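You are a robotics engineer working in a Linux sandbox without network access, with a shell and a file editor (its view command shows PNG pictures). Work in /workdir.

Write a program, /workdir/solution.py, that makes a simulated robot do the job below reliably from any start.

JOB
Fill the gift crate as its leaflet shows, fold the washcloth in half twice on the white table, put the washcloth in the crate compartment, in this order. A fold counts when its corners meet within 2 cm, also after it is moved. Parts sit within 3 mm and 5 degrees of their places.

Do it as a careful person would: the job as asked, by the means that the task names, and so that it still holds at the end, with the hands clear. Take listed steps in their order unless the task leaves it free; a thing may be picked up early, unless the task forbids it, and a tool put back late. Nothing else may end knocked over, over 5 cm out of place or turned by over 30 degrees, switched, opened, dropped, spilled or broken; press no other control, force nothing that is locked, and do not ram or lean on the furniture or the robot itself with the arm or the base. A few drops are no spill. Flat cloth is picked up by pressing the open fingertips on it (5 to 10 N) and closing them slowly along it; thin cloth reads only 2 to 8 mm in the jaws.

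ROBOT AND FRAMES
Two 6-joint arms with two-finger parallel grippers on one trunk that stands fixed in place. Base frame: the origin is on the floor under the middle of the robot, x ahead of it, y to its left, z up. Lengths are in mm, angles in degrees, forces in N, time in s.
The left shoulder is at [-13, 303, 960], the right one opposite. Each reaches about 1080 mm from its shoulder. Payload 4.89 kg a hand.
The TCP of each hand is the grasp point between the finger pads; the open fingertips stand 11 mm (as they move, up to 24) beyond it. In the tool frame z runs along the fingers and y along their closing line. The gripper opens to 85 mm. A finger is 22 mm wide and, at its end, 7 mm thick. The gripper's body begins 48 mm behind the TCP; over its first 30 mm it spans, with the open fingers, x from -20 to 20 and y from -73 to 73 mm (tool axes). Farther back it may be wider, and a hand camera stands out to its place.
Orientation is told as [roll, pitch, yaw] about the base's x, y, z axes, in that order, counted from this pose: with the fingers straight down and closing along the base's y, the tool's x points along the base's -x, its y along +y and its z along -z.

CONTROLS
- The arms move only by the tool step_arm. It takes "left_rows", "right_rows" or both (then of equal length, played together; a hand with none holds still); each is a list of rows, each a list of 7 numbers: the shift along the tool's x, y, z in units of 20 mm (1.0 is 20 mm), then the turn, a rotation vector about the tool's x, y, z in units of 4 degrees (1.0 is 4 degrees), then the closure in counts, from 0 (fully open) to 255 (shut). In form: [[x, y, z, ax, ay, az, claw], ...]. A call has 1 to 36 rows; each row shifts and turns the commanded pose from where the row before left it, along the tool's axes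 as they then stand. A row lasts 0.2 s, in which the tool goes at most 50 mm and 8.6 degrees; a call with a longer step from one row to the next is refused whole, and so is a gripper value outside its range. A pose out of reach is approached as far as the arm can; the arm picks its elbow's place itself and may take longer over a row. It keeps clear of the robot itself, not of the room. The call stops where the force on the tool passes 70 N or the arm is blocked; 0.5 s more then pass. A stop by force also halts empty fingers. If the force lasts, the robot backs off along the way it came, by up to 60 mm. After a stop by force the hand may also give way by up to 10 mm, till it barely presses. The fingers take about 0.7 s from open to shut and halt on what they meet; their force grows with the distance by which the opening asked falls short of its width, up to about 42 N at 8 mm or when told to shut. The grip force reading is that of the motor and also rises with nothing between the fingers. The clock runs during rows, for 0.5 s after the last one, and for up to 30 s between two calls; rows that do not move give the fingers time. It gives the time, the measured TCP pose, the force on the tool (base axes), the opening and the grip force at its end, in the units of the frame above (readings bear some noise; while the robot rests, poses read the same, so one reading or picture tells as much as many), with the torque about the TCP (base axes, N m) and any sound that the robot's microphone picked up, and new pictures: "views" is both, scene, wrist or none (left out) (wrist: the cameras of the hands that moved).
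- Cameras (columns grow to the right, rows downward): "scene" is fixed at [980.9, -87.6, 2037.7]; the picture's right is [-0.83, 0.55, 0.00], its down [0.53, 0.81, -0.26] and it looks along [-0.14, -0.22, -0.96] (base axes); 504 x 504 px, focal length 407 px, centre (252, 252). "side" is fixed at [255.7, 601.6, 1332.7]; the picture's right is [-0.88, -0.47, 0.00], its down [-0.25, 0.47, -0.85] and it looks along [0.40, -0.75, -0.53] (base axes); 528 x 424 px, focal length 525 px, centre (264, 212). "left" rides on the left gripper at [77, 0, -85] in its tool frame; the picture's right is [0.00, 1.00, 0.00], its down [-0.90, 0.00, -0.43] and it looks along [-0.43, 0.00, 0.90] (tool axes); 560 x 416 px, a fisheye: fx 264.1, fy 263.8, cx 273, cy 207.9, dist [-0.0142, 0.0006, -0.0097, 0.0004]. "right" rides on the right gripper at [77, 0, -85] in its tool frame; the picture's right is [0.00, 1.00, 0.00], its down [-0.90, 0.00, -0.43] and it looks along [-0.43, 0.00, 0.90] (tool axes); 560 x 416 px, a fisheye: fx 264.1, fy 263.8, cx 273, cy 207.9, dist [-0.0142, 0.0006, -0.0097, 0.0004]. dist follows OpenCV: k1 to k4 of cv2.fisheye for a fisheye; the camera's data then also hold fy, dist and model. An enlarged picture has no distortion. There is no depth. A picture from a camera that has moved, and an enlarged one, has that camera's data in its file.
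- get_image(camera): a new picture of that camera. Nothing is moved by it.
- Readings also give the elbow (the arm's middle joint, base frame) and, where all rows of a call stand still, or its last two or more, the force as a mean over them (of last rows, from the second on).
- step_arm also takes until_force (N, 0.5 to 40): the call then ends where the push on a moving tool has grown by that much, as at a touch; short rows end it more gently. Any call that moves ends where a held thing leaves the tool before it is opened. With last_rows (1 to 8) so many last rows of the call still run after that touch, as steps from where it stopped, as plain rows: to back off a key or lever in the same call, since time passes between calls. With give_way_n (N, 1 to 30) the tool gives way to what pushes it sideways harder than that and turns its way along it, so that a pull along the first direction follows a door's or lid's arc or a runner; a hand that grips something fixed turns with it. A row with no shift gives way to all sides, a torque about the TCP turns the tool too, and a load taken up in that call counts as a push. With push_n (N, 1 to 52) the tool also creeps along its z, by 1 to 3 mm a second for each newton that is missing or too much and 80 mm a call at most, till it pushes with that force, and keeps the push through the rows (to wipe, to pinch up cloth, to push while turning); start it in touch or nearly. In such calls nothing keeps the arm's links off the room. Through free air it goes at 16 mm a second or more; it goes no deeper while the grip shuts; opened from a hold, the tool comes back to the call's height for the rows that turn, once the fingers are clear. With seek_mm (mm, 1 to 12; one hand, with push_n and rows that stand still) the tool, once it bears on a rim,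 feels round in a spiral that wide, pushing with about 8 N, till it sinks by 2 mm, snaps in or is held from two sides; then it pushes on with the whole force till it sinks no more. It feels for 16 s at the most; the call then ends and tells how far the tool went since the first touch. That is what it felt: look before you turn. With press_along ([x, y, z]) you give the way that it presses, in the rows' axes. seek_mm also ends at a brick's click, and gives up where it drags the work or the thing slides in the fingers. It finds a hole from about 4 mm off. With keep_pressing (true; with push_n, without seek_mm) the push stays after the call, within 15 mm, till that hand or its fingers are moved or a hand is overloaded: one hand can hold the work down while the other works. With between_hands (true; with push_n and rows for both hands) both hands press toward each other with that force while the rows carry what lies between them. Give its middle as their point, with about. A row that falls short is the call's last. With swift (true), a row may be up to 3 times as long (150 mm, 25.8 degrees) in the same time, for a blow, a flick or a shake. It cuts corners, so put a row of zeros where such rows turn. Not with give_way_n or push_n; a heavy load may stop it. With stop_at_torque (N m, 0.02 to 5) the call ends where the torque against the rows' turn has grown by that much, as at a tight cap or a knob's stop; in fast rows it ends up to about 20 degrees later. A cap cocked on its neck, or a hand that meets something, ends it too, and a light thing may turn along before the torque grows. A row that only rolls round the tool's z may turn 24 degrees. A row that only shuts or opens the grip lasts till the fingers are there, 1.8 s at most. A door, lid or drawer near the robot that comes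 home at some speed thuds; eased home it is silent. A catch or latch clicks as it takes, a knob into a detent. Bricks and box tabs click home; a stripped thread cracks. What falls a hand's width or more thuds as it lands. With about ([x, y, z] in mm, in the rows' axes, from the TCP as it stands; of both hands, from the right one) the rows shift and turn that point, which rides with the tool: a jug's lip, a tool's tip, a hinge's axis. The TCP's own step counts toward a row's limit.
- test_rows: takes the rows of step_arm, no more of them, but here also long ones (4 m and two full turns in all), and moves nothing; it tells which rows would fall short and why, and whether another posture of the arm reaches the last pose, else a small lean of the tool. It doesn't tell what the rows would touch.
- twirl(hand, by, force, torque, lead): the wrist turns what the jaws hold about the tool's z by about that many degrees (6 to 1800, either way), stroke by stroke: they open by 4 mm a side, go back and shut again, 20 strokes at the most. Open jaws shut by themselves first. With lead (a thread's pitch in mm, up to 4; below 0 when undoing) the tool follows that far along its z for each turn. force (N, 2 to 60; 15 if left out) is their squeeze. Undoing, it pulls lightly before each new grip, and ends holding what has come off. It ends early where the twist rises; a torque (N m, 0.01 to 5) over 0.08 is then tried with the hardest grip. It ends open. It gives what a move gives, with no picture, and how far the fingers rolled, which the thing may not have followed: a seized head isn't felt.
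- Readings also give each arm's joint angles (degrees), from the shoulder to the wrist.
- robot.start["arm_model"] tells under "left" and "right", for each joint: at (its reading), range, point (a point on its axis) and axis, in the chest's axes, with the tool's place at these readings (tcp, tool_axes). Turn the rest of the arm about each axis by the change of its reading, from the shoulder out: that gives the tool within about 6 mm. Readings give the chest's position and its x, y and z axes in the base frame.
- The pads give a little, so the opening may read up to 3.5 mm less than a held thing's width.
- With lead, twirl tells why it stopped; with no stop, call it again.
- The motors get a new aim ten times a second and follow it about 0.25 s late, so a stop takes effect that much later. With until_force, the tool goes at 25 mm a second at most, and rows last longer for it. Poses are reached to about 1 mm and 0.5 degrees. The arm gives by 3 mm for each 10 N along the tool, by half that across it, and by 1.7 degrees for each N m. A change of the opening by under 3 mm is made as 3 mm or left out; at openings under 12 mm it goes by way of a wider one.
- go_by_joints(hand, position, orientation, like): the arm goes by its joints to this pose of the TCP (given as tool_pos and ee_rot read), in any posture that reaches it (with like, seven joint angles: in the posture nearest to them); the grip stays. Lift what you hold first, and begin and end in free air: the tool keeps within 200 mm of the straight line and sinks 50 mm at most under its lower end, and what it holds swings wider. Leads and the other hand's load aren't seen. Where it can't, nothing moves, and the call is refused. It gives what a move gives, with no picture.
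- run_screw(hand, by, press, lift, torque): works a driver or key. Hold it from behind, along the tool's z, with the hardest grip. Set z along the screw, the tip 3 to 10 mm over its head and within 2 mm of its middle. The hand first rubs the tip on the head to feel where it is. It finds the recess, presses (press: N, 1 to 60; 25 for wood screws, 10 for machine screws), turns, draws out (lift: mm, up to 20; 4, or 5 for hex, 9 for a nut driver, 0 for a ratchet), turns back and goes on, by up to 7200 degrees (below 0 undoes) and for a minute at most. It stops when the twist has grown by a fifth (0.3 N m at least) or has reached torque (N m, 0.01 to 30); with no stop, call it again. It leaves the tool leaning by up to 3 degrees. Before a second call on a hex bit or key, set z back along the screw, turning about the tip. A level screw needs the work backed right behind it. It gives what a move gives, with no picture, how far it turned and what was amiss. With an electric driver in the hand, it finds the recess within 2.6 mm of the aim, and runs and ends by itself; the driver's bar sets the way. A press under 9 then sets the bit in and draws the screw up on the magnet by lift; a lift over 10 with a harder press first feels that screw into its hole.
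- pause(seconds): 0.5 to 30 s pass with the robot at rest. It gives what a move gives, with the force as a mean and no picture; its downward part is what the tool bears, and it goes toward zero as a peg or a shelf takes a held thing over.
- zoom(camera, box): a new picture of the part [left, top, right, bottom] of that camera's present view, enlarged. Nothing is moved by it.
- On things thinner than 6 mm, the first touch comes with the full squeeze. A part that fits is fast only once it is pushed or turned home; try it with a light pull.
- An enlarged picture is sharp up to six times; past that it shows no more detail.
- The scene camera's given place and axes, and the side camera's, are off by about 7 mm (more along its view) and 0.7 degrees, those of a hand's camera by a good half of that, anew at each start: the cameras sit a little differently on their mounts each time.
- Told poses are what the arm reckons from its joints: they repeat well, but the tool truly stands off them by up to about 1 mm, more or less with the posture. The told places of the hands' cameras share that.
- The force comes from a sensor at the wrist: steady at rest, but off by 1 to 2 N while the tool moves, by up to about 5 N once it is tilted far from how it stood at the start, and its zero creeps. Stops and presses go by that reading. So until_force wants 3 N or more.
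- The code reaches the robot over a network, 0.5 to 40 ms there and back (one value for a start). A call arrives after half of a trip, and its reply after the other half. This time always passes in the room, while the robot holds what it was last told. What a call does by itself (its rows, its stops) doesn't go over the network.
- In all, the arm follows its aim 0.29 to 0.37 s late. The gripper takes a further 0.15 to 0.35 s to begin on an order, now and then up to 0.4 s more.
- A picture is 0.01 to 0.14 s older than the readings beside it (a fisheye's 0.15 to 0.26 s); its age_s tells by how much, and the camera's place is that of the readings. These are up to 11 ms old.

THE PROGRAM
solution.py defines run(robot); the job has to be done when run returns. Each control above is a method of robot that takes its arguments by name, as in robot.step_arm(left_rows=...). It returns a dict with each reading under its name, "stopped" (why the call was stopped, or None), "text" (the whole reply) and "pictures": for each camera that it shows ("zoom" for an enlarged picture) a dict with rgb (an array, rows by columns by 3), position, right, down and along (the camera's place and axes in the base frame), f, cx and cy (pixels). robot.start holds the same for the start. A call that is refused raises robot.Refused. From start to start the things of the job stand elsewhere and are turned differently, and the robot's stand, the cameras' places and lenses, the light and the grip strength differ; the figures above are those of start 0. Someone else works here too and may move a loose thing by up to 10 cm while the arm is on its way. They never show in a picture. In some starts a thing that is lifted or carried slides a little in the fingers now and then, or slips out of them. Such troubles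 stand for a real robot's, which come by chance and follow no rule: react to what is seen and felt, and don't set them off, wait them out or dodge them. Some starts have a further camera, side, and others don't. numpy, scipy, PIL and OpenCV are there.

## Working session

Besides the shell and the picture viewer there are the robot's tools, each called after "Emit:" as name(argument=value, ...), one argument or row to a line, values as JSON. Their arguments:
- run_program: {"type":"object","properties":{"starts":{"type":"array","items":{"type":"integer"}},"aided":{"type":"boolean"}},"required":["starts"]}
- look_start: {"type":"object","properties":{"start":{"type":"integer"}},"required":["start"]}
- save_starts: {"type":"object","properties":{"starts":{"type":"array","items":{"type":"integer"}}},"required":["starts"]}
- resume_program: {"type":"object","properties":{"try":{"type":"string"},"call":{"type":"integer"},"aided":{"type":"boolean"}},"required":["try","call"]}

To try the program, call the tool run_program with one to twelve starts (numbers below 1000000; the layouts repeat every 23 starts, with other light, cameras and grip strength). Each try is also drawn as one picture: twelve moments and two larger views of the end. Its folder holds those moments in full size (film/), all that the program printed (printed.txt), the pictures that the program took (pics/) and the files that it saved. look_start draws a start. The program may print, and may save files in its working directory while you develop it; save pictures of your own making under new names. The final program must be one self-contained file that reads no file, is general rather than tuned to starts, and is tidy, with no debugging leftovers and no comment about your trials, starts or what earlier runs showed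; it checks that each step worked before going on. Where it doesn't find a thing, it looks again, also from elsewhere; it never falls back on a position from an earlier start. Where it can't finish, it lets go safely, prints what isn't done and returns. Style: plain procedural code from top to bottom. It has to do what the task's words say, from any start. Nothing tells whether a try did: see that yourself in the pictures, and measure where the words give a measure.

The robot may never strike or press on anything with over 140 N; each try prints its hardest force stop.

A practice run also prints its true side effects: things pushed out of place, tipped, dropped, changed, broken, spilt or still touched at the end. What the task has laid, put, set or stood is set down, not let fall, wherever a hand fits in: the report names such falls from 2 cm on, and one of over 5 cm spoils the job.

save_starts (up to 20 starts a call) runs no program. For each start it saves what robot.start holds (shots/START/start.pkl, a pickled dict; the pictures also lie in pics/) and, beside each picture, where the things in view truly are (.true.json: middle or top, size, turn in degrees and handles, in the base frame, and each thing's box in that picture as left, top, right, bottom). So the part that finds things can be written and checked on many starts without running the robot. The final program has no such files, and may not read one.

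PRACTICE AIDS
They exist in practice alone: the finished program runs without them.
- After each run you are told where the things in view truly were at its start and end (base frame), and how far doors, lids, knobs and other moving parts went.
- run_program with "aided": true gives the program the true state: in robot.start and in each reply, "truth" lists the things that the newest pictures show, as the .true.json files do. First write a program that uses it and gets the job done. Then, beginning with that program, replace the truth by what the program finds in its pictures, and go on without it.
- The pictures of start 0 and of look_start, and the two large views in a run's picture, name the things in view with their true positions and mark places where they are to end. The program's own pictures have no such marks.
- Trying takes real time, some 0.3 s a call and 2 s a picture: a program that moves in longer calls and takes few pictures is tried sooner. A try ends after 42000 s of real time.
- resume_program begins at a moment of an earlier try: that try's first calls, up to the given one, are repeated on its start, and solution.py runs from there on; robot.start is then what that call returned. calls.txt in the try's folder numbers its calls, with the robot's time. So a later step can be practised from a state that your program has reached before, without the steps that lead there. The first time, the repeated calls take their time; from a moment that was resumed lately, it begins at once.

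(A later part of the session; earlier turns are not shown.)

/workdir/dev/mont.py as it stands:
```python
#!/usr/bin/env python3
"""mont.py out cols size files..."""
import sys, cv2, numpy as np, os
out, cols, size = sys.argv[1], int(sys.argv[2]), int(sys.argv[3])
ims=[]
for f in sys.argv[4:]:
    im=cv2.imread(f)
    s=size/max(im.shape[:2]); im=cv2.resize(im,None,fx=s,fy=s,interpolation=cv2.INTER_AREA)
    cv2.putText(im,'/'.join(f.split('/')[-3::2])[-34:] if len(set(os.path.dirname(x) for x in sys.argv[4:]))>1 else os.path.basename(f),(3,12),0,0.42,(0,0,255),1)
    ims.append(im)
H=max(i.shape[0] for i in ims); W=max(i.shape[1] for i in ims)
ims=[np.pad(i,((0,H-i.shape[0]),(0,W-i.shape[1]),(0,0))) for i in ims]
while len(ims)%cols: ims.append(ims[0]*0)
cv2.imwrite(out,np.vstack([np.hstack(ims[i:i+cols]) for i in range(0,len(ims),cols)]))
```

View /workdir/pics/a.png

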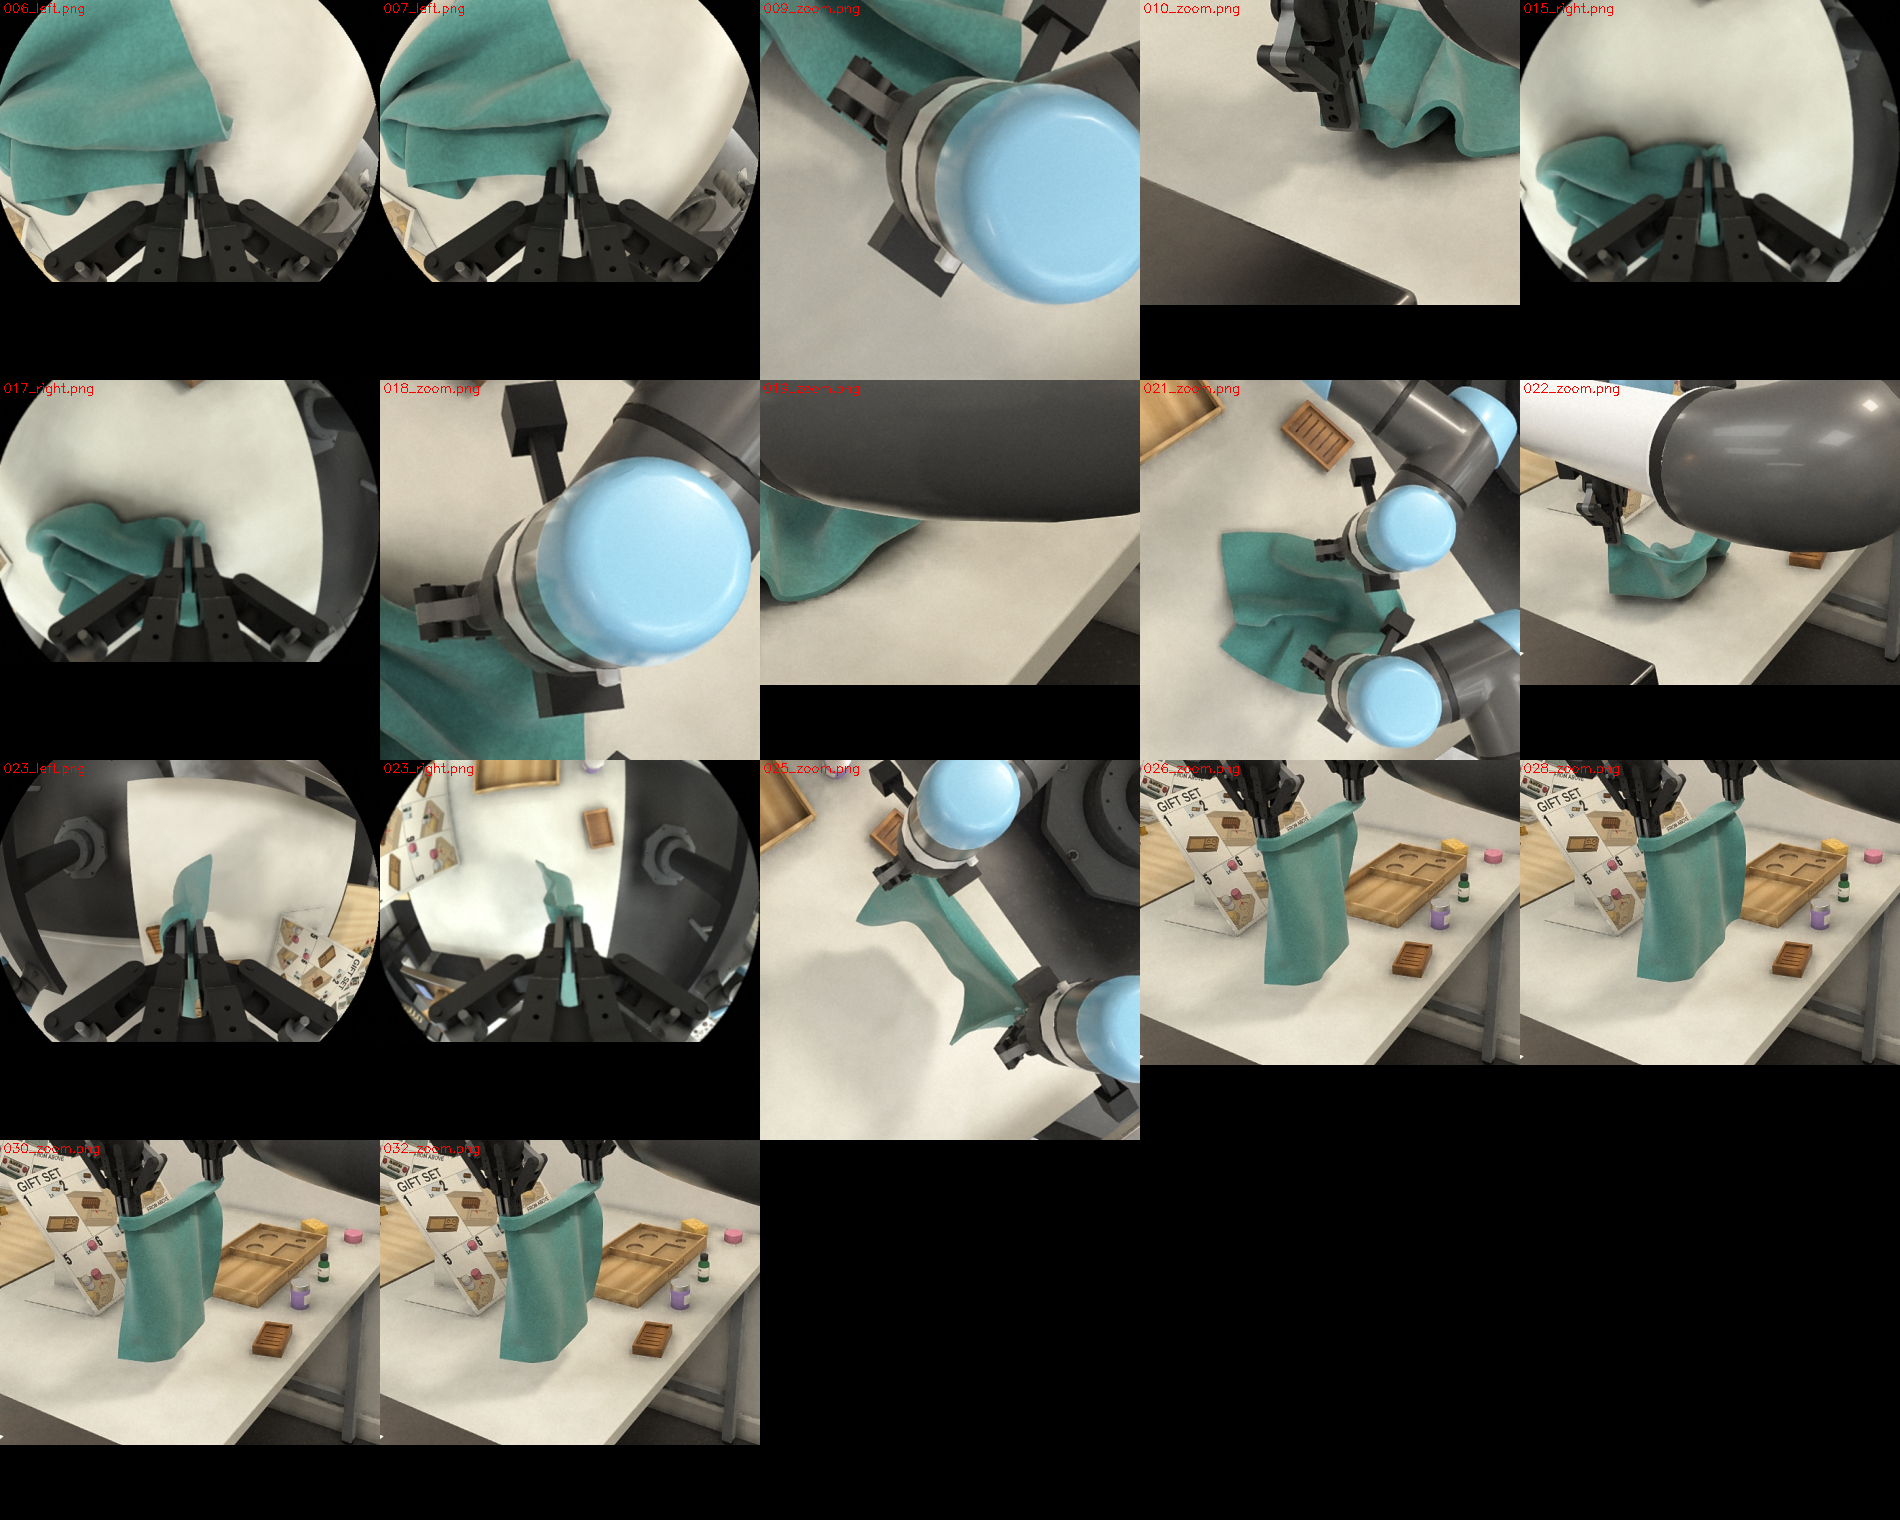

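```bash
cd /workdir/dev; cat > lib1.py <<'EOF'
import time, os, re
import numpy as np, cv2
from scipy.spatial.transform import Rotation as Rot, Slerp
DOWN = np.diag([-1.0, 1.0, -1.0]); UP = np.array([0, 0, 1.0])
HANDS = ('left', 'right')
AIM, NOW, CL, LAST = {}, {}, {'left': 0, 'right': 0}, {}
LOG = open('log.txt', 'w')
def log(*a):
    print('%.1f' % LAST.get('clock', 0), *a, file=LOG, flush=True)
def START(): return int(re.findall(r'start(\d+)', os.getcwd())[0])
def unit(v):
    v = np.asarray(v, float); return v / np.linalg.norm(v)
def rz(a): return Rot.from_euler('z', a, degrees=True).as_matrix()
def tool(yaw, tilt=0, fwd=0):
    return Rot.from_euler('y', -fwd, degrees=True).as_matrix() @ rz(yaw) @ Rot.from_euler('y', -tilt, degrees=True).as_matrix() @ DOWN
def heading(d): return np.degrees(np.arctan2(d[1], d[0]))
def counts(w): return float(np.clip((85.0 - w) / 85.0 * 255, 0, 255))
def tip(w): return float(np.interp(w, [0, 20, 40, 60, 85], [24, 23.6, 22, 18.5, 11]))
def note(r, sync=()):
    for h in HANDS:
        NOW[h] = (np.array(r[h + '_tool_pos'], float), Rot.from_euler('xyz', r[h + '_ee_rot'], degrees=True).as_matrix() @ DOWN)
        if h in sync: AIM[h] = NOW[h]
    LAST.update(r)
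    return r
def rows_for(h, way):
    p, R = AIM[h]; rows = []
    for q, Q, c in way:
        rows.append([float(v) for v in (*(R.T @ (q - p) / 20), *(Rot.from_matrix(R.T @ Q).as_rotvec(degrees=True) / 4), c)])
        p, R = q, Q
    return rows
def move(robot, legs, step=40, claw=None, sync=False, **kw):
    """legs: list of {hand: (pos, R)}"""
    if isinstance(legs, dict): legs = [legs]
    hands = list(legs[0]); way = {h: [] for h in hands}; at = {h: AIM[h] for h in hands}
    if claw is not None:
        for h in hands: CL[h] = claw
    for leg in legs:
        leg = {h: (np.array(leg[h][0], float), at[h][1] if leg[h][1] is None else leg[h][1]) for h in hands}
        n = max(max(1, int(np.ceil(np.linalg.norm(leg[h][0] - at[h][0]) / step)), int(np.ceil(np.degrees(Rot.from_matrix(at[h][1].T @ leg[h][1]).magnitude()) / 8.4))) for h in hands)
        for h in hands:
            sl = Slerp([0, 1], Rot.from_matrix([at[h][1], leg[h][1]]))
            way[h] += [(at[h][0] + (leg[h][0] - at[h][0]) * t, sl(t).as_matrix(), CL[h]) for t in np.arange(1, n + 1) / n]
        at = leg
    N = len(way[hands[0]]); t = time.time()
    for i in range(0, N, 36):
        k = dict(kw)
        if i + 36 < N: k.pop('views', None)
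        r = note(robot.step_arm(**{h + '_rows': rows_for(h, way[h][i:i + 36]) for h in hands}, **k))
        for h in hands: AIM[h] = way[h][i:i + 36][-1][:2]
        short = [l for l in r['text'].split('\n') if 'reach' in l or 'short' in l or 'sound' in l or 'heard' in l]
        if r['stopped'] or short or sync: note(r, hands)
        if short: log('   !!', short)
        if r['stopped']: break
    for h in hands:
        log(h[0], 'aim', at[h][0].round(1), 'at', r[h + '_tool_pos'], r[h + '_ee_rot'], 'F', r[h + '_force'], 'w', r[h + '_grip_width'], (r['stopped'] or '')[:60], 'n', N, 'real %.0f' % (time.time() - t))
    return r
def truth(r, name):
    return next((t for t in r['truth'] if t['name'] == name), None)
def proj(c, P):
    d = np.asarray(P, float) - c['position']
    x, y, z = d @ c['right'], d @ c['down'], d @ c['along']
    if 'dist' in c:
        r = np.hypot(x, y) + 1e-9; t = np.arctan2(r, z); k = c['dist']
        s = t * (1 + k[0] * t**2 + k[1] * t**4 + k[2] * t**6 + k[3] * t**8) / r
        return np.stack([c['cx'] + c['f'] * x * s, c['cy'] + c['fy'] * y * s], -1)
    return np.stack([c['cx'] + c['f'] * x / z, c['cy'] + c['f'] * y / z], -1)
def zoom_at(robot, cam, P, rad):
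    c = robot.start['pictures'][cam]
    u = proj(c, P); h = rad * c['f'] / np.linalg.norm(np.array(P) - c['position'])
    H, W = c['rgb'].shape[:2]
    return robot.zoom(camera=cam, box=[int(max(0, u[0] - h)), int(max(0, u[1] - h)), int(min(W, u[0] + h)), int(min(H, u[1] + h))])
def ortho(c, ctr, half, z, res=1.0):
    g = np.arange(-half, half, res)
    X, Y = np.meshgrid(ctr[0] + g, ctr[1] + g)
    u = proj(c, np.stack([X, Y, X * 0 + z], -1)).astype(np.float32)
    return cv2.remap(c['rgb'], u[..., 0], u[..., 1], cv2.INTER_LINEAR)
def outline(c, ctr, half=250):
    im = cv2.GaussianBlur(ortho(c, ctr, half, 743).astype(np.float32), (0, 0), 1)
    m = ((im[..., 1] + im[..., 2]) / 2 > 1.3 * im[..., 0] + 3).astype(np.uint8)
    k = max(cv2.findContours(m, cv2.RETR_EXTERNAL, cv2.CHAIN_APPROX_NONE)[0], key=cv2.contourArea)
    return k[:, 0] + np.array(ctr[:2]) - half
def corner_dirs(k, p):
    d = np.linalg.norm(k - p[:2], axis=1)
    n = len(k); i = np.arange(n)
    a, b = k[(i + 25) % n] - k, k[(i - 25) % n] - k
    ang = np.einsum('ij,ij->i', a, b) / np.linalg.norm(a, axis=1) / np.linalg.norm(b, axis=1)
    j = np.argmax(np.where(d < 35, ang, -9))
    return k[j], unit(k[(j + 30) % n] - k[(j + 4) % n]), unit(k[(j - 30) % n] - k[(j - 4) % n])
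BASE = {'left': np.array([60., 420, 960]), 'right': np.array([60., -420, 960])}
def stretch(h, p, R):
    s = -1 if h == 'left' else 1
    w = np.array(p) - 242 * R[:, 2] - BASE[h]
    a = np.arctan2(w[1], w[0]) - s * np.arcsin(134 / np.hypot(w[0], w[1]))
    n = np.array([-np.sin(a), np.cos(a), 0])
    return np.linalg.norm(w - s * 134 * n - 100 * unit(np.cross(R[:, 2], n)))
def reach_tilt(h, p, yaw, lim=800):
    for t in sorted(range(-45, 46, 3), key=abs):
        R = tool(yaw, t)
        if stretch(h, np.array([p[0], p[1], 790]) - 24 * R[:, 2], R) < lim: return t
    return 0
def look(robot, P, rad=200, cams=('scene',), tag=''):
    t = None
    for c in cams:
        if c in robot.start['pictures']:
            try: t = truth(zoom_at(robot, c, P, rad), 'washcloth') or t
            except robot.Refused: pass
    t = t or truth(robot.get_image(camera='left'), 'washcloth') or truth(robot.get_image(camera='right'), 'washcloth')
    own = np.array(t['own_corners'])
    log('   CLOTH', tag, own.astype(int).tolist(), 'open', t['lies_open'], 'top', t['top_z'], {k: v for k, v in t.items() if k not in ('name', 'centre', 'corners', 'top_z', 'own_corners', 'lies_open')})
    return own
def at_tip(p, R): return (np.array(p, float) - 24 * R[:, 2], R)
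def tip_of(h): return AIM[h][0] + 24 * AIM[h][1][:, 2]
def pinch(robot, spots, w=36, force=7, rows=8, z=746, lift=20):
    P = {}
    for h, (p, yaw, tilt) in spots.items():
        R = tool(yaw, tilt)
        P[h] = (np.array([p[0], p[1], z + 11 * np.sin(np.radians(abs(tilt)))]) - tip(w) * R[:, 2], R)
    move(robot, [{h: (P[h][0] + UP * 70, P[h][1]) for h in P}], step=48, claw=counts(w))
    move(robot, [{h: (P[h][0] + UP * 3, P[h][1]) for h in P}], step=25)
    cl = [counts(w)] * 4 + list(np.linspace(counts(w), 255, rows)) + [255] * 2
    for grp in ([list(P)] if all(s[2] == 0 for s in spots.values()) else [[h] for h in P]):
        r = note(robot.step_arm(**{h + '_rows': [[0, 0, 0, 0, 0, 0, float(c)] for c in cl] for h in grp}, push_n=force, press_along=[float(v) for v in P[grp[0]][1].T @ -UP], views='wrist'), grp)
        for h in grp:
            CL[h] = 255
            log('pinched', h, r[h + '_tool_pos'], r[h + '_force'], r[h + '_grip_width'], r[h + '_grip_force'], r['stopped'])
    return move(robot, {h: (AIM[h][0] + UP * (lift + 4), None) for h in P}, step=12, sync=True)
def release(robot, hands, w=30, up=70):
    r = note(robot.step_arm(**{h + '_rows': [[0, 0, 0, 0, 0, 0, counts(w)]] * 3 for h in hands}))
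    for h in hands: CL[h] = counts(w)
    move(robot, [{h: (AIM[h][0] + UP * 25, None) for h in hands}], step=12)
    return move(robot, [{h: (AIM[h][0] + UP * up, None) for h in hands}], step=40, views='wrist')
EOF
cat > e4.py <<'EOF'
def run(robot):
    note(robot.start, HANDS)
    V = {0: dict(w=36, ins=15, yc=0), 1: dict(w=36, ins=25, yc=0), 5: dict(w=24, ins=8, yc=40), 7: dict(w=30, ins=10, yc=70), 8: dict(w=44, ins=17, yc=90), 11: dict(w=24, ins=18, yc=50)}[START()]
    log(V)
    t = truth(robot.start, 'washcloth'); own = np.array(t['own_corners'])
    x0 = truth(robot.start, 'white table')['top'][0] - 350
    k = outline(zoom_at(robot, 'scene', t['centre'], 200)['pictures']['zoom'], t['centre'])
    spots = {}
    for h, i, j in (('left', 3, 2), ('right', 2, 3)):
        _, a, b = corner_dirs(k, own[i])
        if a @ (own[j] - own[i])[:2] < b @ (own[j] - own[i])[:2]: a, b = b, a
        n = unit(b - a * (a @ b))
        p = own[i][:2] + a * 14 + n * V['ins']
        yaw = heading(a)
        if h == 'left' and yaw > 90: yaw -= 360
        spots[h] = (p, yaw, reach_tilt(h, p, yaw))
    log(spots)
    move(robot, {h: ([spots[h][0][0] - 60, spots[h][0][1] + (60 if h == 'left' else -60), 950], tool(spots[h][1] / 2)) for h in HANDS}, step=48)
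    pinch(robot, spots, V['w'])
    yc = V['yc']; SG = {'left': 1, 'right': -1}
    def both(x, z, d, fwd): return {h: at_tip([x, yc + SG[h] * d / 2, z], tool(-90 * SG[h], 0, fwd)) for h in HANDS}
    move(robot, [{h: (AIM[h][0] + [-20, 0, 120], None) for h in HANDS}, both(x0 + 230, 1015, 190, 25)], step=30)
    r = move(robot, both(x0 + 230, 1015, 270, 25), step=3, until_force=3, views='wrist')
    d = tip_of('left')[1] - tip_of('right')[1]; log('taut', d)
    look(robot, [x0 + 230, yc, 900], cams=('scene', 'side'), tag='hang')
    d -= 4
    move(robot, [both(x0 + 200, 975, d, 25), both(x0 + 40, 790, d, 25), both(x0 - 10, 765, d, 25)], step=22, views='wrist')
    own = look(robot, [x0 + 120, yc, 750], cams=('scene', 'side'), tag='laid')
    F = {'left': own[0], 'right': own[1]}
    mid = (own[0] + own[1]) / 2; L = mid[0] - (x0 - 10)
    yc0 = yc
    legs = []
    for f, z, fw in ((0.25, 0.27 * L, 15), (0.55, 0.42 * L, 0), (0.8, 0.25 * L, 0)):
        yc = yc0 + f * (mid[1] - yc0); legs.append(both(x0 - 10 + f * L, 745 + z, d, fw))
    e = unit(own[0] - own[1]); 
    end = {h: at_tip([*(mid + SG[h] * d / 2 * e)[:2] - [14, 0], 754], tool(-90 * SG[h])) for h in HANDS}
    move(robot, legs + [end], step=18, views='wrist')
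    look(robot, [x0 + 170, yc, 750], cams=('side',), tag='over')
    release(robot, HANDS)
    move(robot, {h: ([x0 + 30, yc + SG[h] * 230, 920], None) for h in HANDS}, step=48, views='wrist')
    own = look(robot, [x0 + 170, yc, 750], cams=('scene', 'side'), tag='fold1')
    log('ERR', own[3] - own[0], own[2] - own[1])
EOF
cat lib1.py e4.py > ../solution.py
```

```text
(no output)
```

Emit:
run_program(
  starts=[0,1,5,7,8,11],
  aided=true,
)

```text
start 0: the program ran to its end; ended at 41 s after 21 calls; force stops 0; side effects: none; picture: runs/006_start0/film.png
truly, at the start (base frame, mm): bamboo soap dish middle [684.0, -185.0, 750.0], turned 104.0 degrees; honey soap middle [850.0, -731.0, 752.0], turned -32.0 degrees; bath salts jar middle [703.0, -341.0, 768.0], turned 4.0 degrees; pink bath tablet middle [732.0, -722.0, 752.0], turned -116.0 degrees; bath oil vial middle [708.0, -474.0, 772.0], turned 135.0 degrees; washcloth middle [859.0, -31.0, 758.0], its own corners [[918.0, 10.0, 743.0], [956.0, -85.0, 743.0], [727.0, -36.0, 743.0], [871.0, 104.0, 743.0]], 36% lying open; white table top [980.0, -272.0, 740.0], turned -90.0 degrees; crate compartment top [875.0, -388.0, 746.0], turned -90.0 degrees
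truly, at the end (base frame, mm): bamboo soap dish middle [684.0, -185.0, 750.0], turned 104.0 degrees; honey soap middle [850.0, -731.0, 752.0], turned -32.0 degrees; bath salts jar middle [703.0, -341.0, 768.0], turned 4.0 degrees; pink bath tablet middle [732.0, -722.0, 752.0], turned -116.0 degrees; bath oil vial middle [708.0, -474.0, 772.0], turned 135.0 degrees; washcloth middle [805.0, 2.0, 746.0], its own corners [[852.0, 141.0, 743.0], [857.0, -135.0, 743.0], [882.0, -134.0, 754.0], [883.0, 140.0, 747.0]], 54% lying open; white table top [980.0, -272.0, 740.0], turned -90.0 degrees; crate compartment top [875.0, -388.0, 746.0], turned -90.0 degrees; batch card middle [790.0, 390.0, 890.0], turned -87.0 degrees; gift crate middle [875.0, -467.0, 757.0], turned -90.0 degrees

start 1: the program ran to its end; ended at 36 s after 21 calls; force stops 0; side effects: none; picture: runs/006_start1/film.png
truly, at the start (base frame, mm): bamboo soap dish middle [736.0, -215.0, 750.0], turned -86.0 degrees; honey soap middle [703.0, -386.0, 752.0], turned -83.0 degrees; bath salts jar middle [862.0, -731.0, 768.0], turned 65.0 degrees; pink bath tablet middle [744.0, -728.0, 752.0], turned 180.0 degrees; bath oil vial middle [688.0, -492.0, 772.0], turned 118.0 degrees; washcloth middle [779.0, 17.0, 756.0], its own corners [[854.0, 31.0, 745.0], [850.0, -79.0, 743.0], [650.0, 73.0, 743.0], [846.0, 132.0, 744.0]], 39% lying open; white table top [980.0, -272.0, 740.0], turned -90.0 degrees; crate compartment top [875.0, -388.0, 746.0], turned -90.0 degrees; gift crate middle [875.0, -467.0, 757.0], turned -90.0 degrees
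truly, at the end (base frame, mm): bamboo soap dish middle [736.0, -215.0, 750.0], turned -86.0 degrees; honey soap middle [703.0, -386.0, 752.0], turned -83.0 degrees; bath salts jar middle [862.0, -731.0, 768.0], turned 65.0 degrees; pink bath tablet middle [744.0, -728.0, 752.0], turned 180.0 degrees; bath oil vial middle [688.0, -492.0, 772.0], turned 118.0 degrees; washcloth middle [788.0, -14.0, 748.0], its own corners [[842.0, 125.0, 743.0], [833.0, -154.0, 743.0], [802.0, -151.0, 763.0], [812.0, 111.0, 778.0]], 44% lying open; white table top [980.0, -272.0, 740.0], turned -90.0 degrees; crate compartment top [875.0, -388.0, 746.0], turned -90.0 degrees; batch card middle [790.0, 390.0, 890.0], turned -87.0 degrees; gift crate middle [875.0, -467.0, 757.0], turned -90.0 degrees

start 5: the program ran to its end; ended at 35 s after 21 calls; force stops 0; side effects: none; picture: runs/006_start5/film.png
truly, at the start (base frame, mm): bamboo soap dish middle [764.0, -178.0, 750.0], turned -118.0 degrees; honey soap middle [771.0, -320.0, 752.0], turned -83.0 degrees; bath salts jar middle [773.0, -431.0, 768.0], turned 150.0 degrees; pink bath tablet middle [834.0, -576.0, 752.0], turned -141.0 degrees; bath oil vial middle [705.0, -284.0, 772.0], turned 5.0 degrees; washcloth middle [844.0, 84.0, 757.0], its own corners [[926.0, 101.0, 743.0], [926.0, -1.0, 743.0], [718.0, 132.0, 743.0], [895.0, 196.0, 744.0]], 36% lying open; white table top [1030.0, -122.0, 740.0], turned -90.0 degrees; crate compartment top [925.0, -238.0, 746.0], turned -90.0 degrees; gift crate middle [925.0, -317.0, 757.0], turned -90.0 degrees
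truly, at the end (base frame, mm): bamboo soap dish middle [761.0, -109.0, 750.0], turned -117.0 degrees; honey soap middle [771.0, -320.0, 752.0], turned -83.0 degrees; bath salts jar middle [773.0, -431.0, 768.0], turned 150.0 degrees; pink bath tablet middle [834.0, -576.0, 752.0], turned -141.0 degrees; bath oil vial middle [705.0, -284.0, 772.0], turned 5.0 degrees; washcloth middle [844.0, 89.0, 756.0], its own corners [[933.0, 91.0, 744.0], [924.0, -4.0, 743.0], [716.0, 138.0, 745.0], [886.0, 211.0, 744.0]], 39% lying open; white table top [1030.0, -122.0, 740.0], turned -90.0 degrees; crate compartment top [925.0, -238.0, 746.0], turned -90.0 degrees; batch card middle [840.0, 540.0, 890.0], turned -87.0 degrees; gift crate middle [925.0, -317.0, 757.0], turned -90.0 degrees

start 7: the program ran to its end; ended at 44 s after 21 calls; force stops 0; side effects: none; picture: runs/006_start7/film.png
truly, at the start (base frame, mm): bamboo soap dish middle [710.0, -274.0, 750.0], turned -67.0 degrees; honey soap middle [707.0, -393.0, 752.0], turned 112.0 degrees; bath salts jar middle [705.0, -115.0, 768.0], turned 9.0 degrees; pink bath tablet middle [909.0, -632.0, 752.0], turned -88.0 degrees; bath oil vial middle [679.0, -479.0, 772.0], turned -107.0 degrees; washcloth middle [850.0, 43.0, 757.0], its own corners [[935.0, 75.0, 744.0], [955.0, -14.0, 743.0], [706.0, 34.0, 743.0], [869.0, 176.0, 744.0]], 42% lying open; white table top [980.0, -172.0, 740.0], turned -90.0 degrees; crate compartment top [875.0, -288.0, 746.0], turned -90.0 degrees; gift crate middle [875.0, -367.0, 757.0], turned -90.0 degrees
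truly, at the end (base frame, mm): bamboo soap dish middle [710.0, -274.0, 750.0], turned -67.0 degrees; honey soap middle [707.0, -393.0, 752.0], turned 112.0 degrees; bath salts jar middle [705.0, -115.0, 768.0], turned 9.0 degrees; pink bath tablet middle [909.0, -632.0, 752.0], turned -88.0 degrees; bath oil vial middle [679.0, -479.0, 772.0], turned -107.0 degrees; washcloth middle [799.0, -51.0, 754.0], its own corners [[867.0, 89.0, 743.0], [848.0, -113.0, 743.0], [841.0, -154.0, 747.0], [807.0, -122.0, 743.0]], 38% lying open; white table top [980.0, -172.0, 740.0], turned -90.0 degrees; crate compartment top [875.0, -288.0, 746.0], turned -90.0 degrees; batch card middle [790.0, 490.0, 890.0], turned -87.0 degrees; gift crate middle [875.0, -367.0, 757.0], turned -90.0 degrees

start 8: the program ran to its end; ended at 40 s after 21 calls; force stops 0; side effects: none; picture: runs/006_start8/film.png
truly, at the start (base frame, mm): bamboo soap dish middle [696.0, -109.0, 750.0], turned 131.0 degrees; honey soap middle [775.0, -635.0, 752.0], turned -77.0 degrees; bath salts jar middle [702.0, -294.0, 768.0], turned -76.0 degrees; pink bath tablet middle [715.0, -498.0, 752.0], turned -92.0 degrees; bath oil vial middle [730.0, -439.0, 772.0], turned -80.0 degrees; washcloth middle [835.0, 79.0, 757.0], its own corners [[912.0, 131.0, 746.0], [951.0, 40.0, 743.0], [694.0, 50.0, 743.0], [818.0, 208.0, 744.0]], 39% lying open; white table top [980.0, -172.0, 740.0], turned -90.0 degrees; crate compartment top [875.0, -288.0, 746.0], turned -90.0 degrees; gift crate middle [875.0, -367.0, 757.0], turned -90.0 degrees
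truly, at the end (base frame, mm): bamboo soap dish middle [696.0, -109.0, 750.0], turned 131.0 degrees; honey soap middle [775.0, -635.0, 752.0], turned -77.0 degrees; bath salts jar middle [702.0, -294.0, 768.0], turned -76.0 degrees; pink bath tablet middle [715.0, -498.0, 752.0], turned -92.0 degrees; bath oil vial middle [730.0, -439.0, 772.0], turned -80.0 degrees; washcloth middle [797.0, 91.0, 747.0], its own corners [[848.0, 230.0, 743.0], [852.0, -45.0, 743.0], [874.0, -46.0, 753.0], [871.0, 229.0, 754.0]], 54% lying open; white table top [980.0, -172.0, 740.0], turned -90.0 degrees; crate compartment top [875.0, -288.0, 746.0], turned -90.0 degrees; batch card middle [790.0, 490.0, 890.0], turned -87.0 degrees; gift crate middle [875.0, -367.0, 757.0], turned -90.0 degrees

start 11: the program ran to its end; ended at 41 s after 21 calls; force stops 0; side effects: none; picture: runs/006_start11/film.png
truly, at the start (base frame, mm): bamboo soap dish middle [712.0, -161.0, 750.0], turned 60.0 degrees; honey soap middle [726.0, -348.0, 752.0], turned 85.0 degrees; bath salts jar middle [710.0, -457.0, 768.0], turned 15.0 degrees; pink bath tablet middle [644.0, -447.0, 752.0], turned 179.0 degrees; bath oil vial middle [720.0, -634.0, 772.0], turned 53.0 degrees; washcloth middle [864.0, 34.0, 757.0], its own corners [[938.0, 84.0, 743.0], [978.0, -5.0, 743.0], [736.0, 22.0, 743.0], [834.0, 168.0, 743.0]], 37% lying open; white table top [980.0, -172.0, 740.0], turned -90.0 degrees; crate compartment top [875.0, -288.0, 746.0], turned -90.0 degrees; gift crate middle [875.0, -367.0, 757.0], turned -90.0 degrees
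truly, at the end (base frame, mm): bamboo soap dish middle [712.0, -161.0, 750.0], turned 60.0 degrees; honey soap middle [726.0, -348.0, 752.0], turned 85.0 degrees; bath salts jar middle [710.0, -457.0, 768.0], turned 15.0 degrees; pink bath tablet middle [644.0, -447.0, 752.0], turned 179.0 degrees; bath oil vial middle [720.0, -634.0, 772.0], turned 53.0 degrees; washcloth middle [861.0, 37.0, 756.0], its own corners [[939.0, 84.0, 743.0], [977.0, -12.0, 743.0], [723.0, 14.0, 743.0], [836.0, 172.0, 743.0]], 40% lying open; white table top [980.0, -172.0, 740.0], turned -90.0 degrees; crate compartment top [875.0, -288.0, 746.0], turned -90.0 degrees; batch card middle [790.0, 490.0, 890.0], turned -87.0 degrees; gift crate middle [875.0, -367.0, 757.0], turned -90.0 degrees
```

```bash
cd /workdir; cat runs/006_start0/log.txt | cut -c1-200; for s in 1 5 7 8 11; do echo == $s; grep -E "^0.0 \{'w|CLOTH|ERR|taut|pinched|!!" runs/006_start$s/log.txt | cut -c1-220; done
```

```text
0.0 {'w': 36, 'ins': 15, 'yc': 0}
0.0 {'left': (array([863.95105835,  84.73053136]), np.float64(-157.06789956241022), 0), 'right': (array([746.48620525, -29.57444128]), np.float64(65.22485943116808), 0)}
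3.9 l aim [804.  144.7 950. ] at [803.6, 144.4, 950.6] [0.0, 0.1, -78.6] F [-0.1, -0.1, 0.3] w 85.3  n 11 real 9
3.9 r aim [686.5 -89.6 950. ] at [687.2, -90.4, 950.0] [0.2, 0.1, 32.6] F [-0.2, 0.5, 0.2] w 85.3  n 11 real 9
6.5 l aim [864.   84.7 838.3] at [863.7, 84.5, 838.0] [-0.2, 0.3, -157.2] F [-0.5, -0.2, 0.0] w 36.7  n 10 real 6
6.5 r aim [746.5 -29.6 838.3] at [747.2, -31.1, 838.1] [-0.3, 0.1, 65.2] F [-0.6, 0.3, 0.2] w 36.0  n 10 real 6
8.7 l aim [864.   84.7 771.3] at [863.9, 85.3, 772.3] [-0.1, 0.3, -157.1] F [0.3, -0.4, 0.5] w 36.7  n 3 real 12
8.7 r aim [746.5 -29.6 771.3] at [747.1, -29.9, 771.0] [-0.3, 0.1, 65.1] F [-0.6, 0.0, -0.1] w 36.0  n 3 real 12
18.4 pinched left [865.1, 84.3, 766.7] [1.2, -0.8, 7.2] 4.1 41.3 None
18.4 pinched right [748.0, -30.4, 767.8] [1.2, -0.6, 7.2] 6.1 5.7 None
19.4 l aim [865.1  84.3 790.7] at [864.1, 84.7, 786.5] [-0.1, 0.0, -157.1] F [-0.1, 0.4, 0.6] w 4.1  n 2 real 14
19.4 r aim [748.  -30.4 791.8] at [747.5, -30.0, 788.6] [-0.1, 0.2, 64.9] F [-0.2, 0.1, 0.0] w 5.4  n 2 real 14
22.9 l aim [ 849.9   95.  1036.8] at [849.5, 95.6, 1036.1] [25.1, -0.2, -89.8] F [0.0, -0.3, 0.1] w 4.1  n 14 real 43
22.9 r aim [ 849.9  -95.  1036.8] at [849.7, -95.4, 1036.5] [-24.8, -0.1, 90.3] F [-0.5, 1.9, -0.9] w 5.4  n 14 real 43
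26.1 l aim [ 849.9  135.  1036.8] at [849.2, 126.7, 1036.0] [25.0, -0.3, -89.9] F [0.7, -1.1, 0.4] w 4.1 stopped in row 13 (right hand): the force on the tool change n 14 real 29
26.1 r aim [ 849.9 -135.  1036.8] at [850.1, -127.0, 1036.6] [-24.8, -0.2, 90.3] F [-0.7, 3.5, -0.4] w 5.4 stopped in row 13 (right hand): the force on the tool change n 14 real 29
26.1 taut 253.4750550281152
26.1    CLOTH hang [[861, 137, 772], [877, -133, 770], [860, -142, 1011], [860, 139, 1012]] open 0.09 top 1029.0 {}
30.4 l aim [609.9 124.7 786.8] at [610.0, 126.8, 787.9] [25.3, 0.2, -90.0] F [0.2, -0.6, 0.2] w 4.1  n 18 real 43
30.4 r aim [ 609.9 -124.7  786.8] at [610.9, -124.8, 786.2] [-25.3, -0.1, 89.9] F [-0.4, 2.6, -0.4] w 5.4  n 18 real 43
30.4    CLOTH laid [[853, 141, 743], [858, -135, 743], [621, -140, 761], [621, 139, 764]] open 0.89 top 780.0 {}
34.8 l aim [839.2 127.7 778. ] at [839.3, 129.5, 779.6] [0.3, 0.2, -89.9] F [-0.4, 0.8, 2.0] w 4.1  n 18 real 51
34.8 r aim [ 843.8 -121.7  778. ] at [844.2, -121.1, 778.7] [-0.2, 0.0, 89.9] F [-0.5, 0.1, 0.5] w 5.4  n 18 real 51
34.8    CLOTH over [[857, 132, 743], [859, -134, 743], [842, -136, 750], [839, 141, 754]] open 0.46 top 769.0 {}
38.0 l aim [839.2 127.7 803. ] at [839.0, 129.5, 804.0] [0.3, 0.2, -89.9] F [0.0, 0.3, 0.8] w 29.9  n 3 real 8
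38.0 r aim [ 843.8 -121.7  803. ] at [844.3, -121.4, 803.3] [-0.2, 0.0, 89.9] F [-0.6, 0.6, -0.5] w 29.6  n 3 real 8
39.0 l aim [839.2 127.7 873. ] at [839.3, 129.3, 873.9] [0.3, 0.2, -89.9] F [0.1, 0.0, 0.0] w 29.9  n 2 real 7
39.0 r aim [ 843.8 -121.7  873. ] at [843.6, -121.7, 873.2] [-0.2, 0.0, 89.9] F [-0.7, 0.4, -0.3] w 29.6  n 2 real 7
40.9 l aim [660.  232.4 920. ] at [660.0, 233.5, 920.9] [0.3, 0.1, -89.9] F [0.5, 0.3, 0.5] w 29.9  n 5 real 7
40.9 r aim [ 660.  -227.6  920. ] at [659.1, -227.7, 920.2] [-0.3, -0.1, 89.9] F [-0.4, 0.8, -0.1] w 29.6  n 5 real 7
40.9    CLOTH fold1 [[852, 141, 743], [857, -135, 743], [882, -134, 754], [883, 140, 747]] open 0.54 top 758.0 {}
40.9 ERR [31. -1.  4.] [25.  1. 11.]
== 1
0.0 {'w': 36, 'ins': 25, 'yc': 0}
13.4 pinched left [829.7, 108.6, 766.9] [0.6, 0.2, 7.4] 3.1 30.7 None
13.4 pinched right [674.2, 58.0, 768.1] [-0.1, -0.1, 7.4] 3.9 30.4 None
21.0 taut 236.21951433895606
21.0    CLOTH hang [[879, 118, 769], [856, -140, 790], [863, -135, 1006], [847, 123, 998]] open 0.12 top 1026.0 {}
25.3    CLOTH laid [[855, 120, 743], [837, -154, 743], [624, -134, 757], [609, 122, 748]] open 0.86 top 779.0 {}
29.6    CLOTH over [[855, 124, 744], [840, -154, 743], [823, -149, 748], [821, 104, 760]] open 0.44 top 768.0 {}
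36.3    CLOTH fold1 [[842, 125, 743], [833, -154, 743], [802, -151, 763], [812, 111, 778]] open 0.44 top 778.0 {}
36.3 ERR [-30. -14.  35.] [-31.   3.  20.]
== 5
0.0 {'w': 24, 'ins': 8, 'yc': 40}
7.1    !! ['right hand out of reach, approached as far as the arm can: row 3 (row 3: the arm would meet the other arm; short by 10.0 mm and 0.0 degrees)']
10.9 pinched left [878.5, 190.9, 769.6] [-0.2, -0.1, 6.6] 0.0 23.0 None
10.9 pinched right [731.2, 129.6, 769.6] [0.4, 0.2, 1.3] 0.0 22.7 None
19.3 taut 270.0
19.3    CLOTH hang [[933, 91, 744], [924, -4, 743], [716, 138, 745], [886, 211, 744]] open 0.39 top 799.0 {}
23.6    CLOTH laid [[933, 91, 744], [924, -4, 743], [716, 138, 745], [886, 211, 744]] open 0.39 top 799.0 {}
28.4    CLOTH over [[933, 91, 744], [924, -4, 743], [716, 138, 745], [886, 211, 744]] open 0.39 top 799.0 {}
35.1    CLOTH fold1 [[933, 91, 744], [924, -4, 743], [716, 138, 745], [886, 211, 744]] open 0.39 top 799.0 {}
35.1 ERR [-47. 120.   0.] [-208.  142.    2.]
== 7
0.0 {'w': 30, 'ins': 10, 'yc': 70}
18.1 pinched left [858.6, 161.7, 767.4] [0.9, -1.6, 6.6] 4.0 4.2 None
18.1 pinched right [722.4, 39.5, 770.0] [1.0, -0.5, 7.4] 7.3 19.8 None
28.2 taut 270.0
28.2    CLOTH hang [[885, 85, 743], [860, -91, 772], [862, -76, 1011], [859, -107, 791]] open 0.25 top 1021.0 {}
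32.5    CLOTH laid [[867, 89, 743], [846, -109, 743], [621, -73, 761], [797, -122, 757]] open 0.46 top 777.0 {}
37.0    CLOTH over [[867, 89, 743], [847, -113, 743], [829, -153, 751], [807, -122, 743]] open 0.38 top 797.0 {}
43.7    CLOTH fold1 [[867, 89, 743], [848, -113, 743], [841, -154, 747], [807, -122, 743]] open 0.38 top 798.0 {}
43.7 ERR [ -60. -211.    0.] [ -7. -41.   4.]
== 8
0.0 {'w': 44, 'ins': 17, 'yc': 90}
17.2 pinched left [815.8, 185.2, 766.3] [0.9, -0.6, 6.8] 7.2 5.3 None
17.2 pinched right [716.3, 54.6, 767.3] [-0.9, -0.9, 7.7] 6.8 6.1 None
25.1 taut 257.52413539976357
25.1    CLOTH hang [[858, 227, 771], [869, -42, 771], [860, -53, 1014], [858, 228, 1017]] open 0.08 top 1031.0 {}
29.4    CLOTH laid [[847, 230, 743], [852, -45, 743], [618, -52, 765], [619, 227, 767]] open 0.9 top 780.0 {}
33.7    CLOTH over [[848, 230, 743], [852, -45, 743], [835, -49, 754], [833, 230, 756]] open 0.46 top 770.0 {}
39.6    CLOTH fold1 [[848, 230, 743], [852, -45, 743], [874, -46, 753], [871, 229, 754]] open 0.54 top 759.0 {}
39.6 ERR [23. -1. 11.] [22. -1. 10.]
== 11
0.0 {'w': 24, 'ins': 18, 'yc': 50}
17.2 pinched left [836.0, 145.1, 767.8] [1.1, 0.2, 6.8] 0.0 9.7 None
17.2 pinched right [731.1, 43.9, 767.1] [0.4, 1.3, 5.9] 0.0 20.6 None
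24.9 taut 270.0
24.9    CLOTH hang [[939, 84, 743], [977, -12, 743], [723, 14, 743], [836, 172, 743]] open 0.4 top 790.0 {}
29.3    CLOTH laid [[939, 84, 743], [977, -12, 743], [723, 14, 743], [836, 172, 743]] open 0.4 top 790.0 {}
34.7    !! ['right hand out of reach, approached as far as the arm can: row 23 (row 23: joint 3 at its end (1 is at the shoulder); short by 10.0 mm and 0.0 degrees)']
34.7    CLOTH over [[939, 84, 743], [977, -12, 743], [723, 14, 743], [836, 172, 743]] open 0.4 top 790.0 {}
38.9    !! ['right hand out of reach, approached as far as the arm can: row 1 (row 1: joint 3 at its end (1 is at the shoulder); short by 35.0 mm and 0.0 degrees)']
41.1    CLOTH fold1 [[939, 84, 743], [977, -12, 743], [723, 14, 743], [836, 172, 743]] open 0.4 top 790.0 {}
41.1 ERR [-103.   88.    0.] [-254.   26.    0.]
```

```bash
cd /workdir; ls runs/006_start8/pics/*.png | tail -n +6 | xargs -n1 basename | tr '\n' ' '; dev/mont.py pics/a.png 5 380 $(ls runs/006_start8/pics/*.png | tail -n +6)
```

```text
006_left.png 006_right.png 010_left.png 010_right.png 012_zoom.png 013_zoom.png 014_left.png 014_right.png 015_zoom.png 016_zoom.png 017_left.png 017_right.png 019_zoom.png 022_left.png 022_right.png 023_left.png 023_right.png 025_zoom.png 026_zoom.png 
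```

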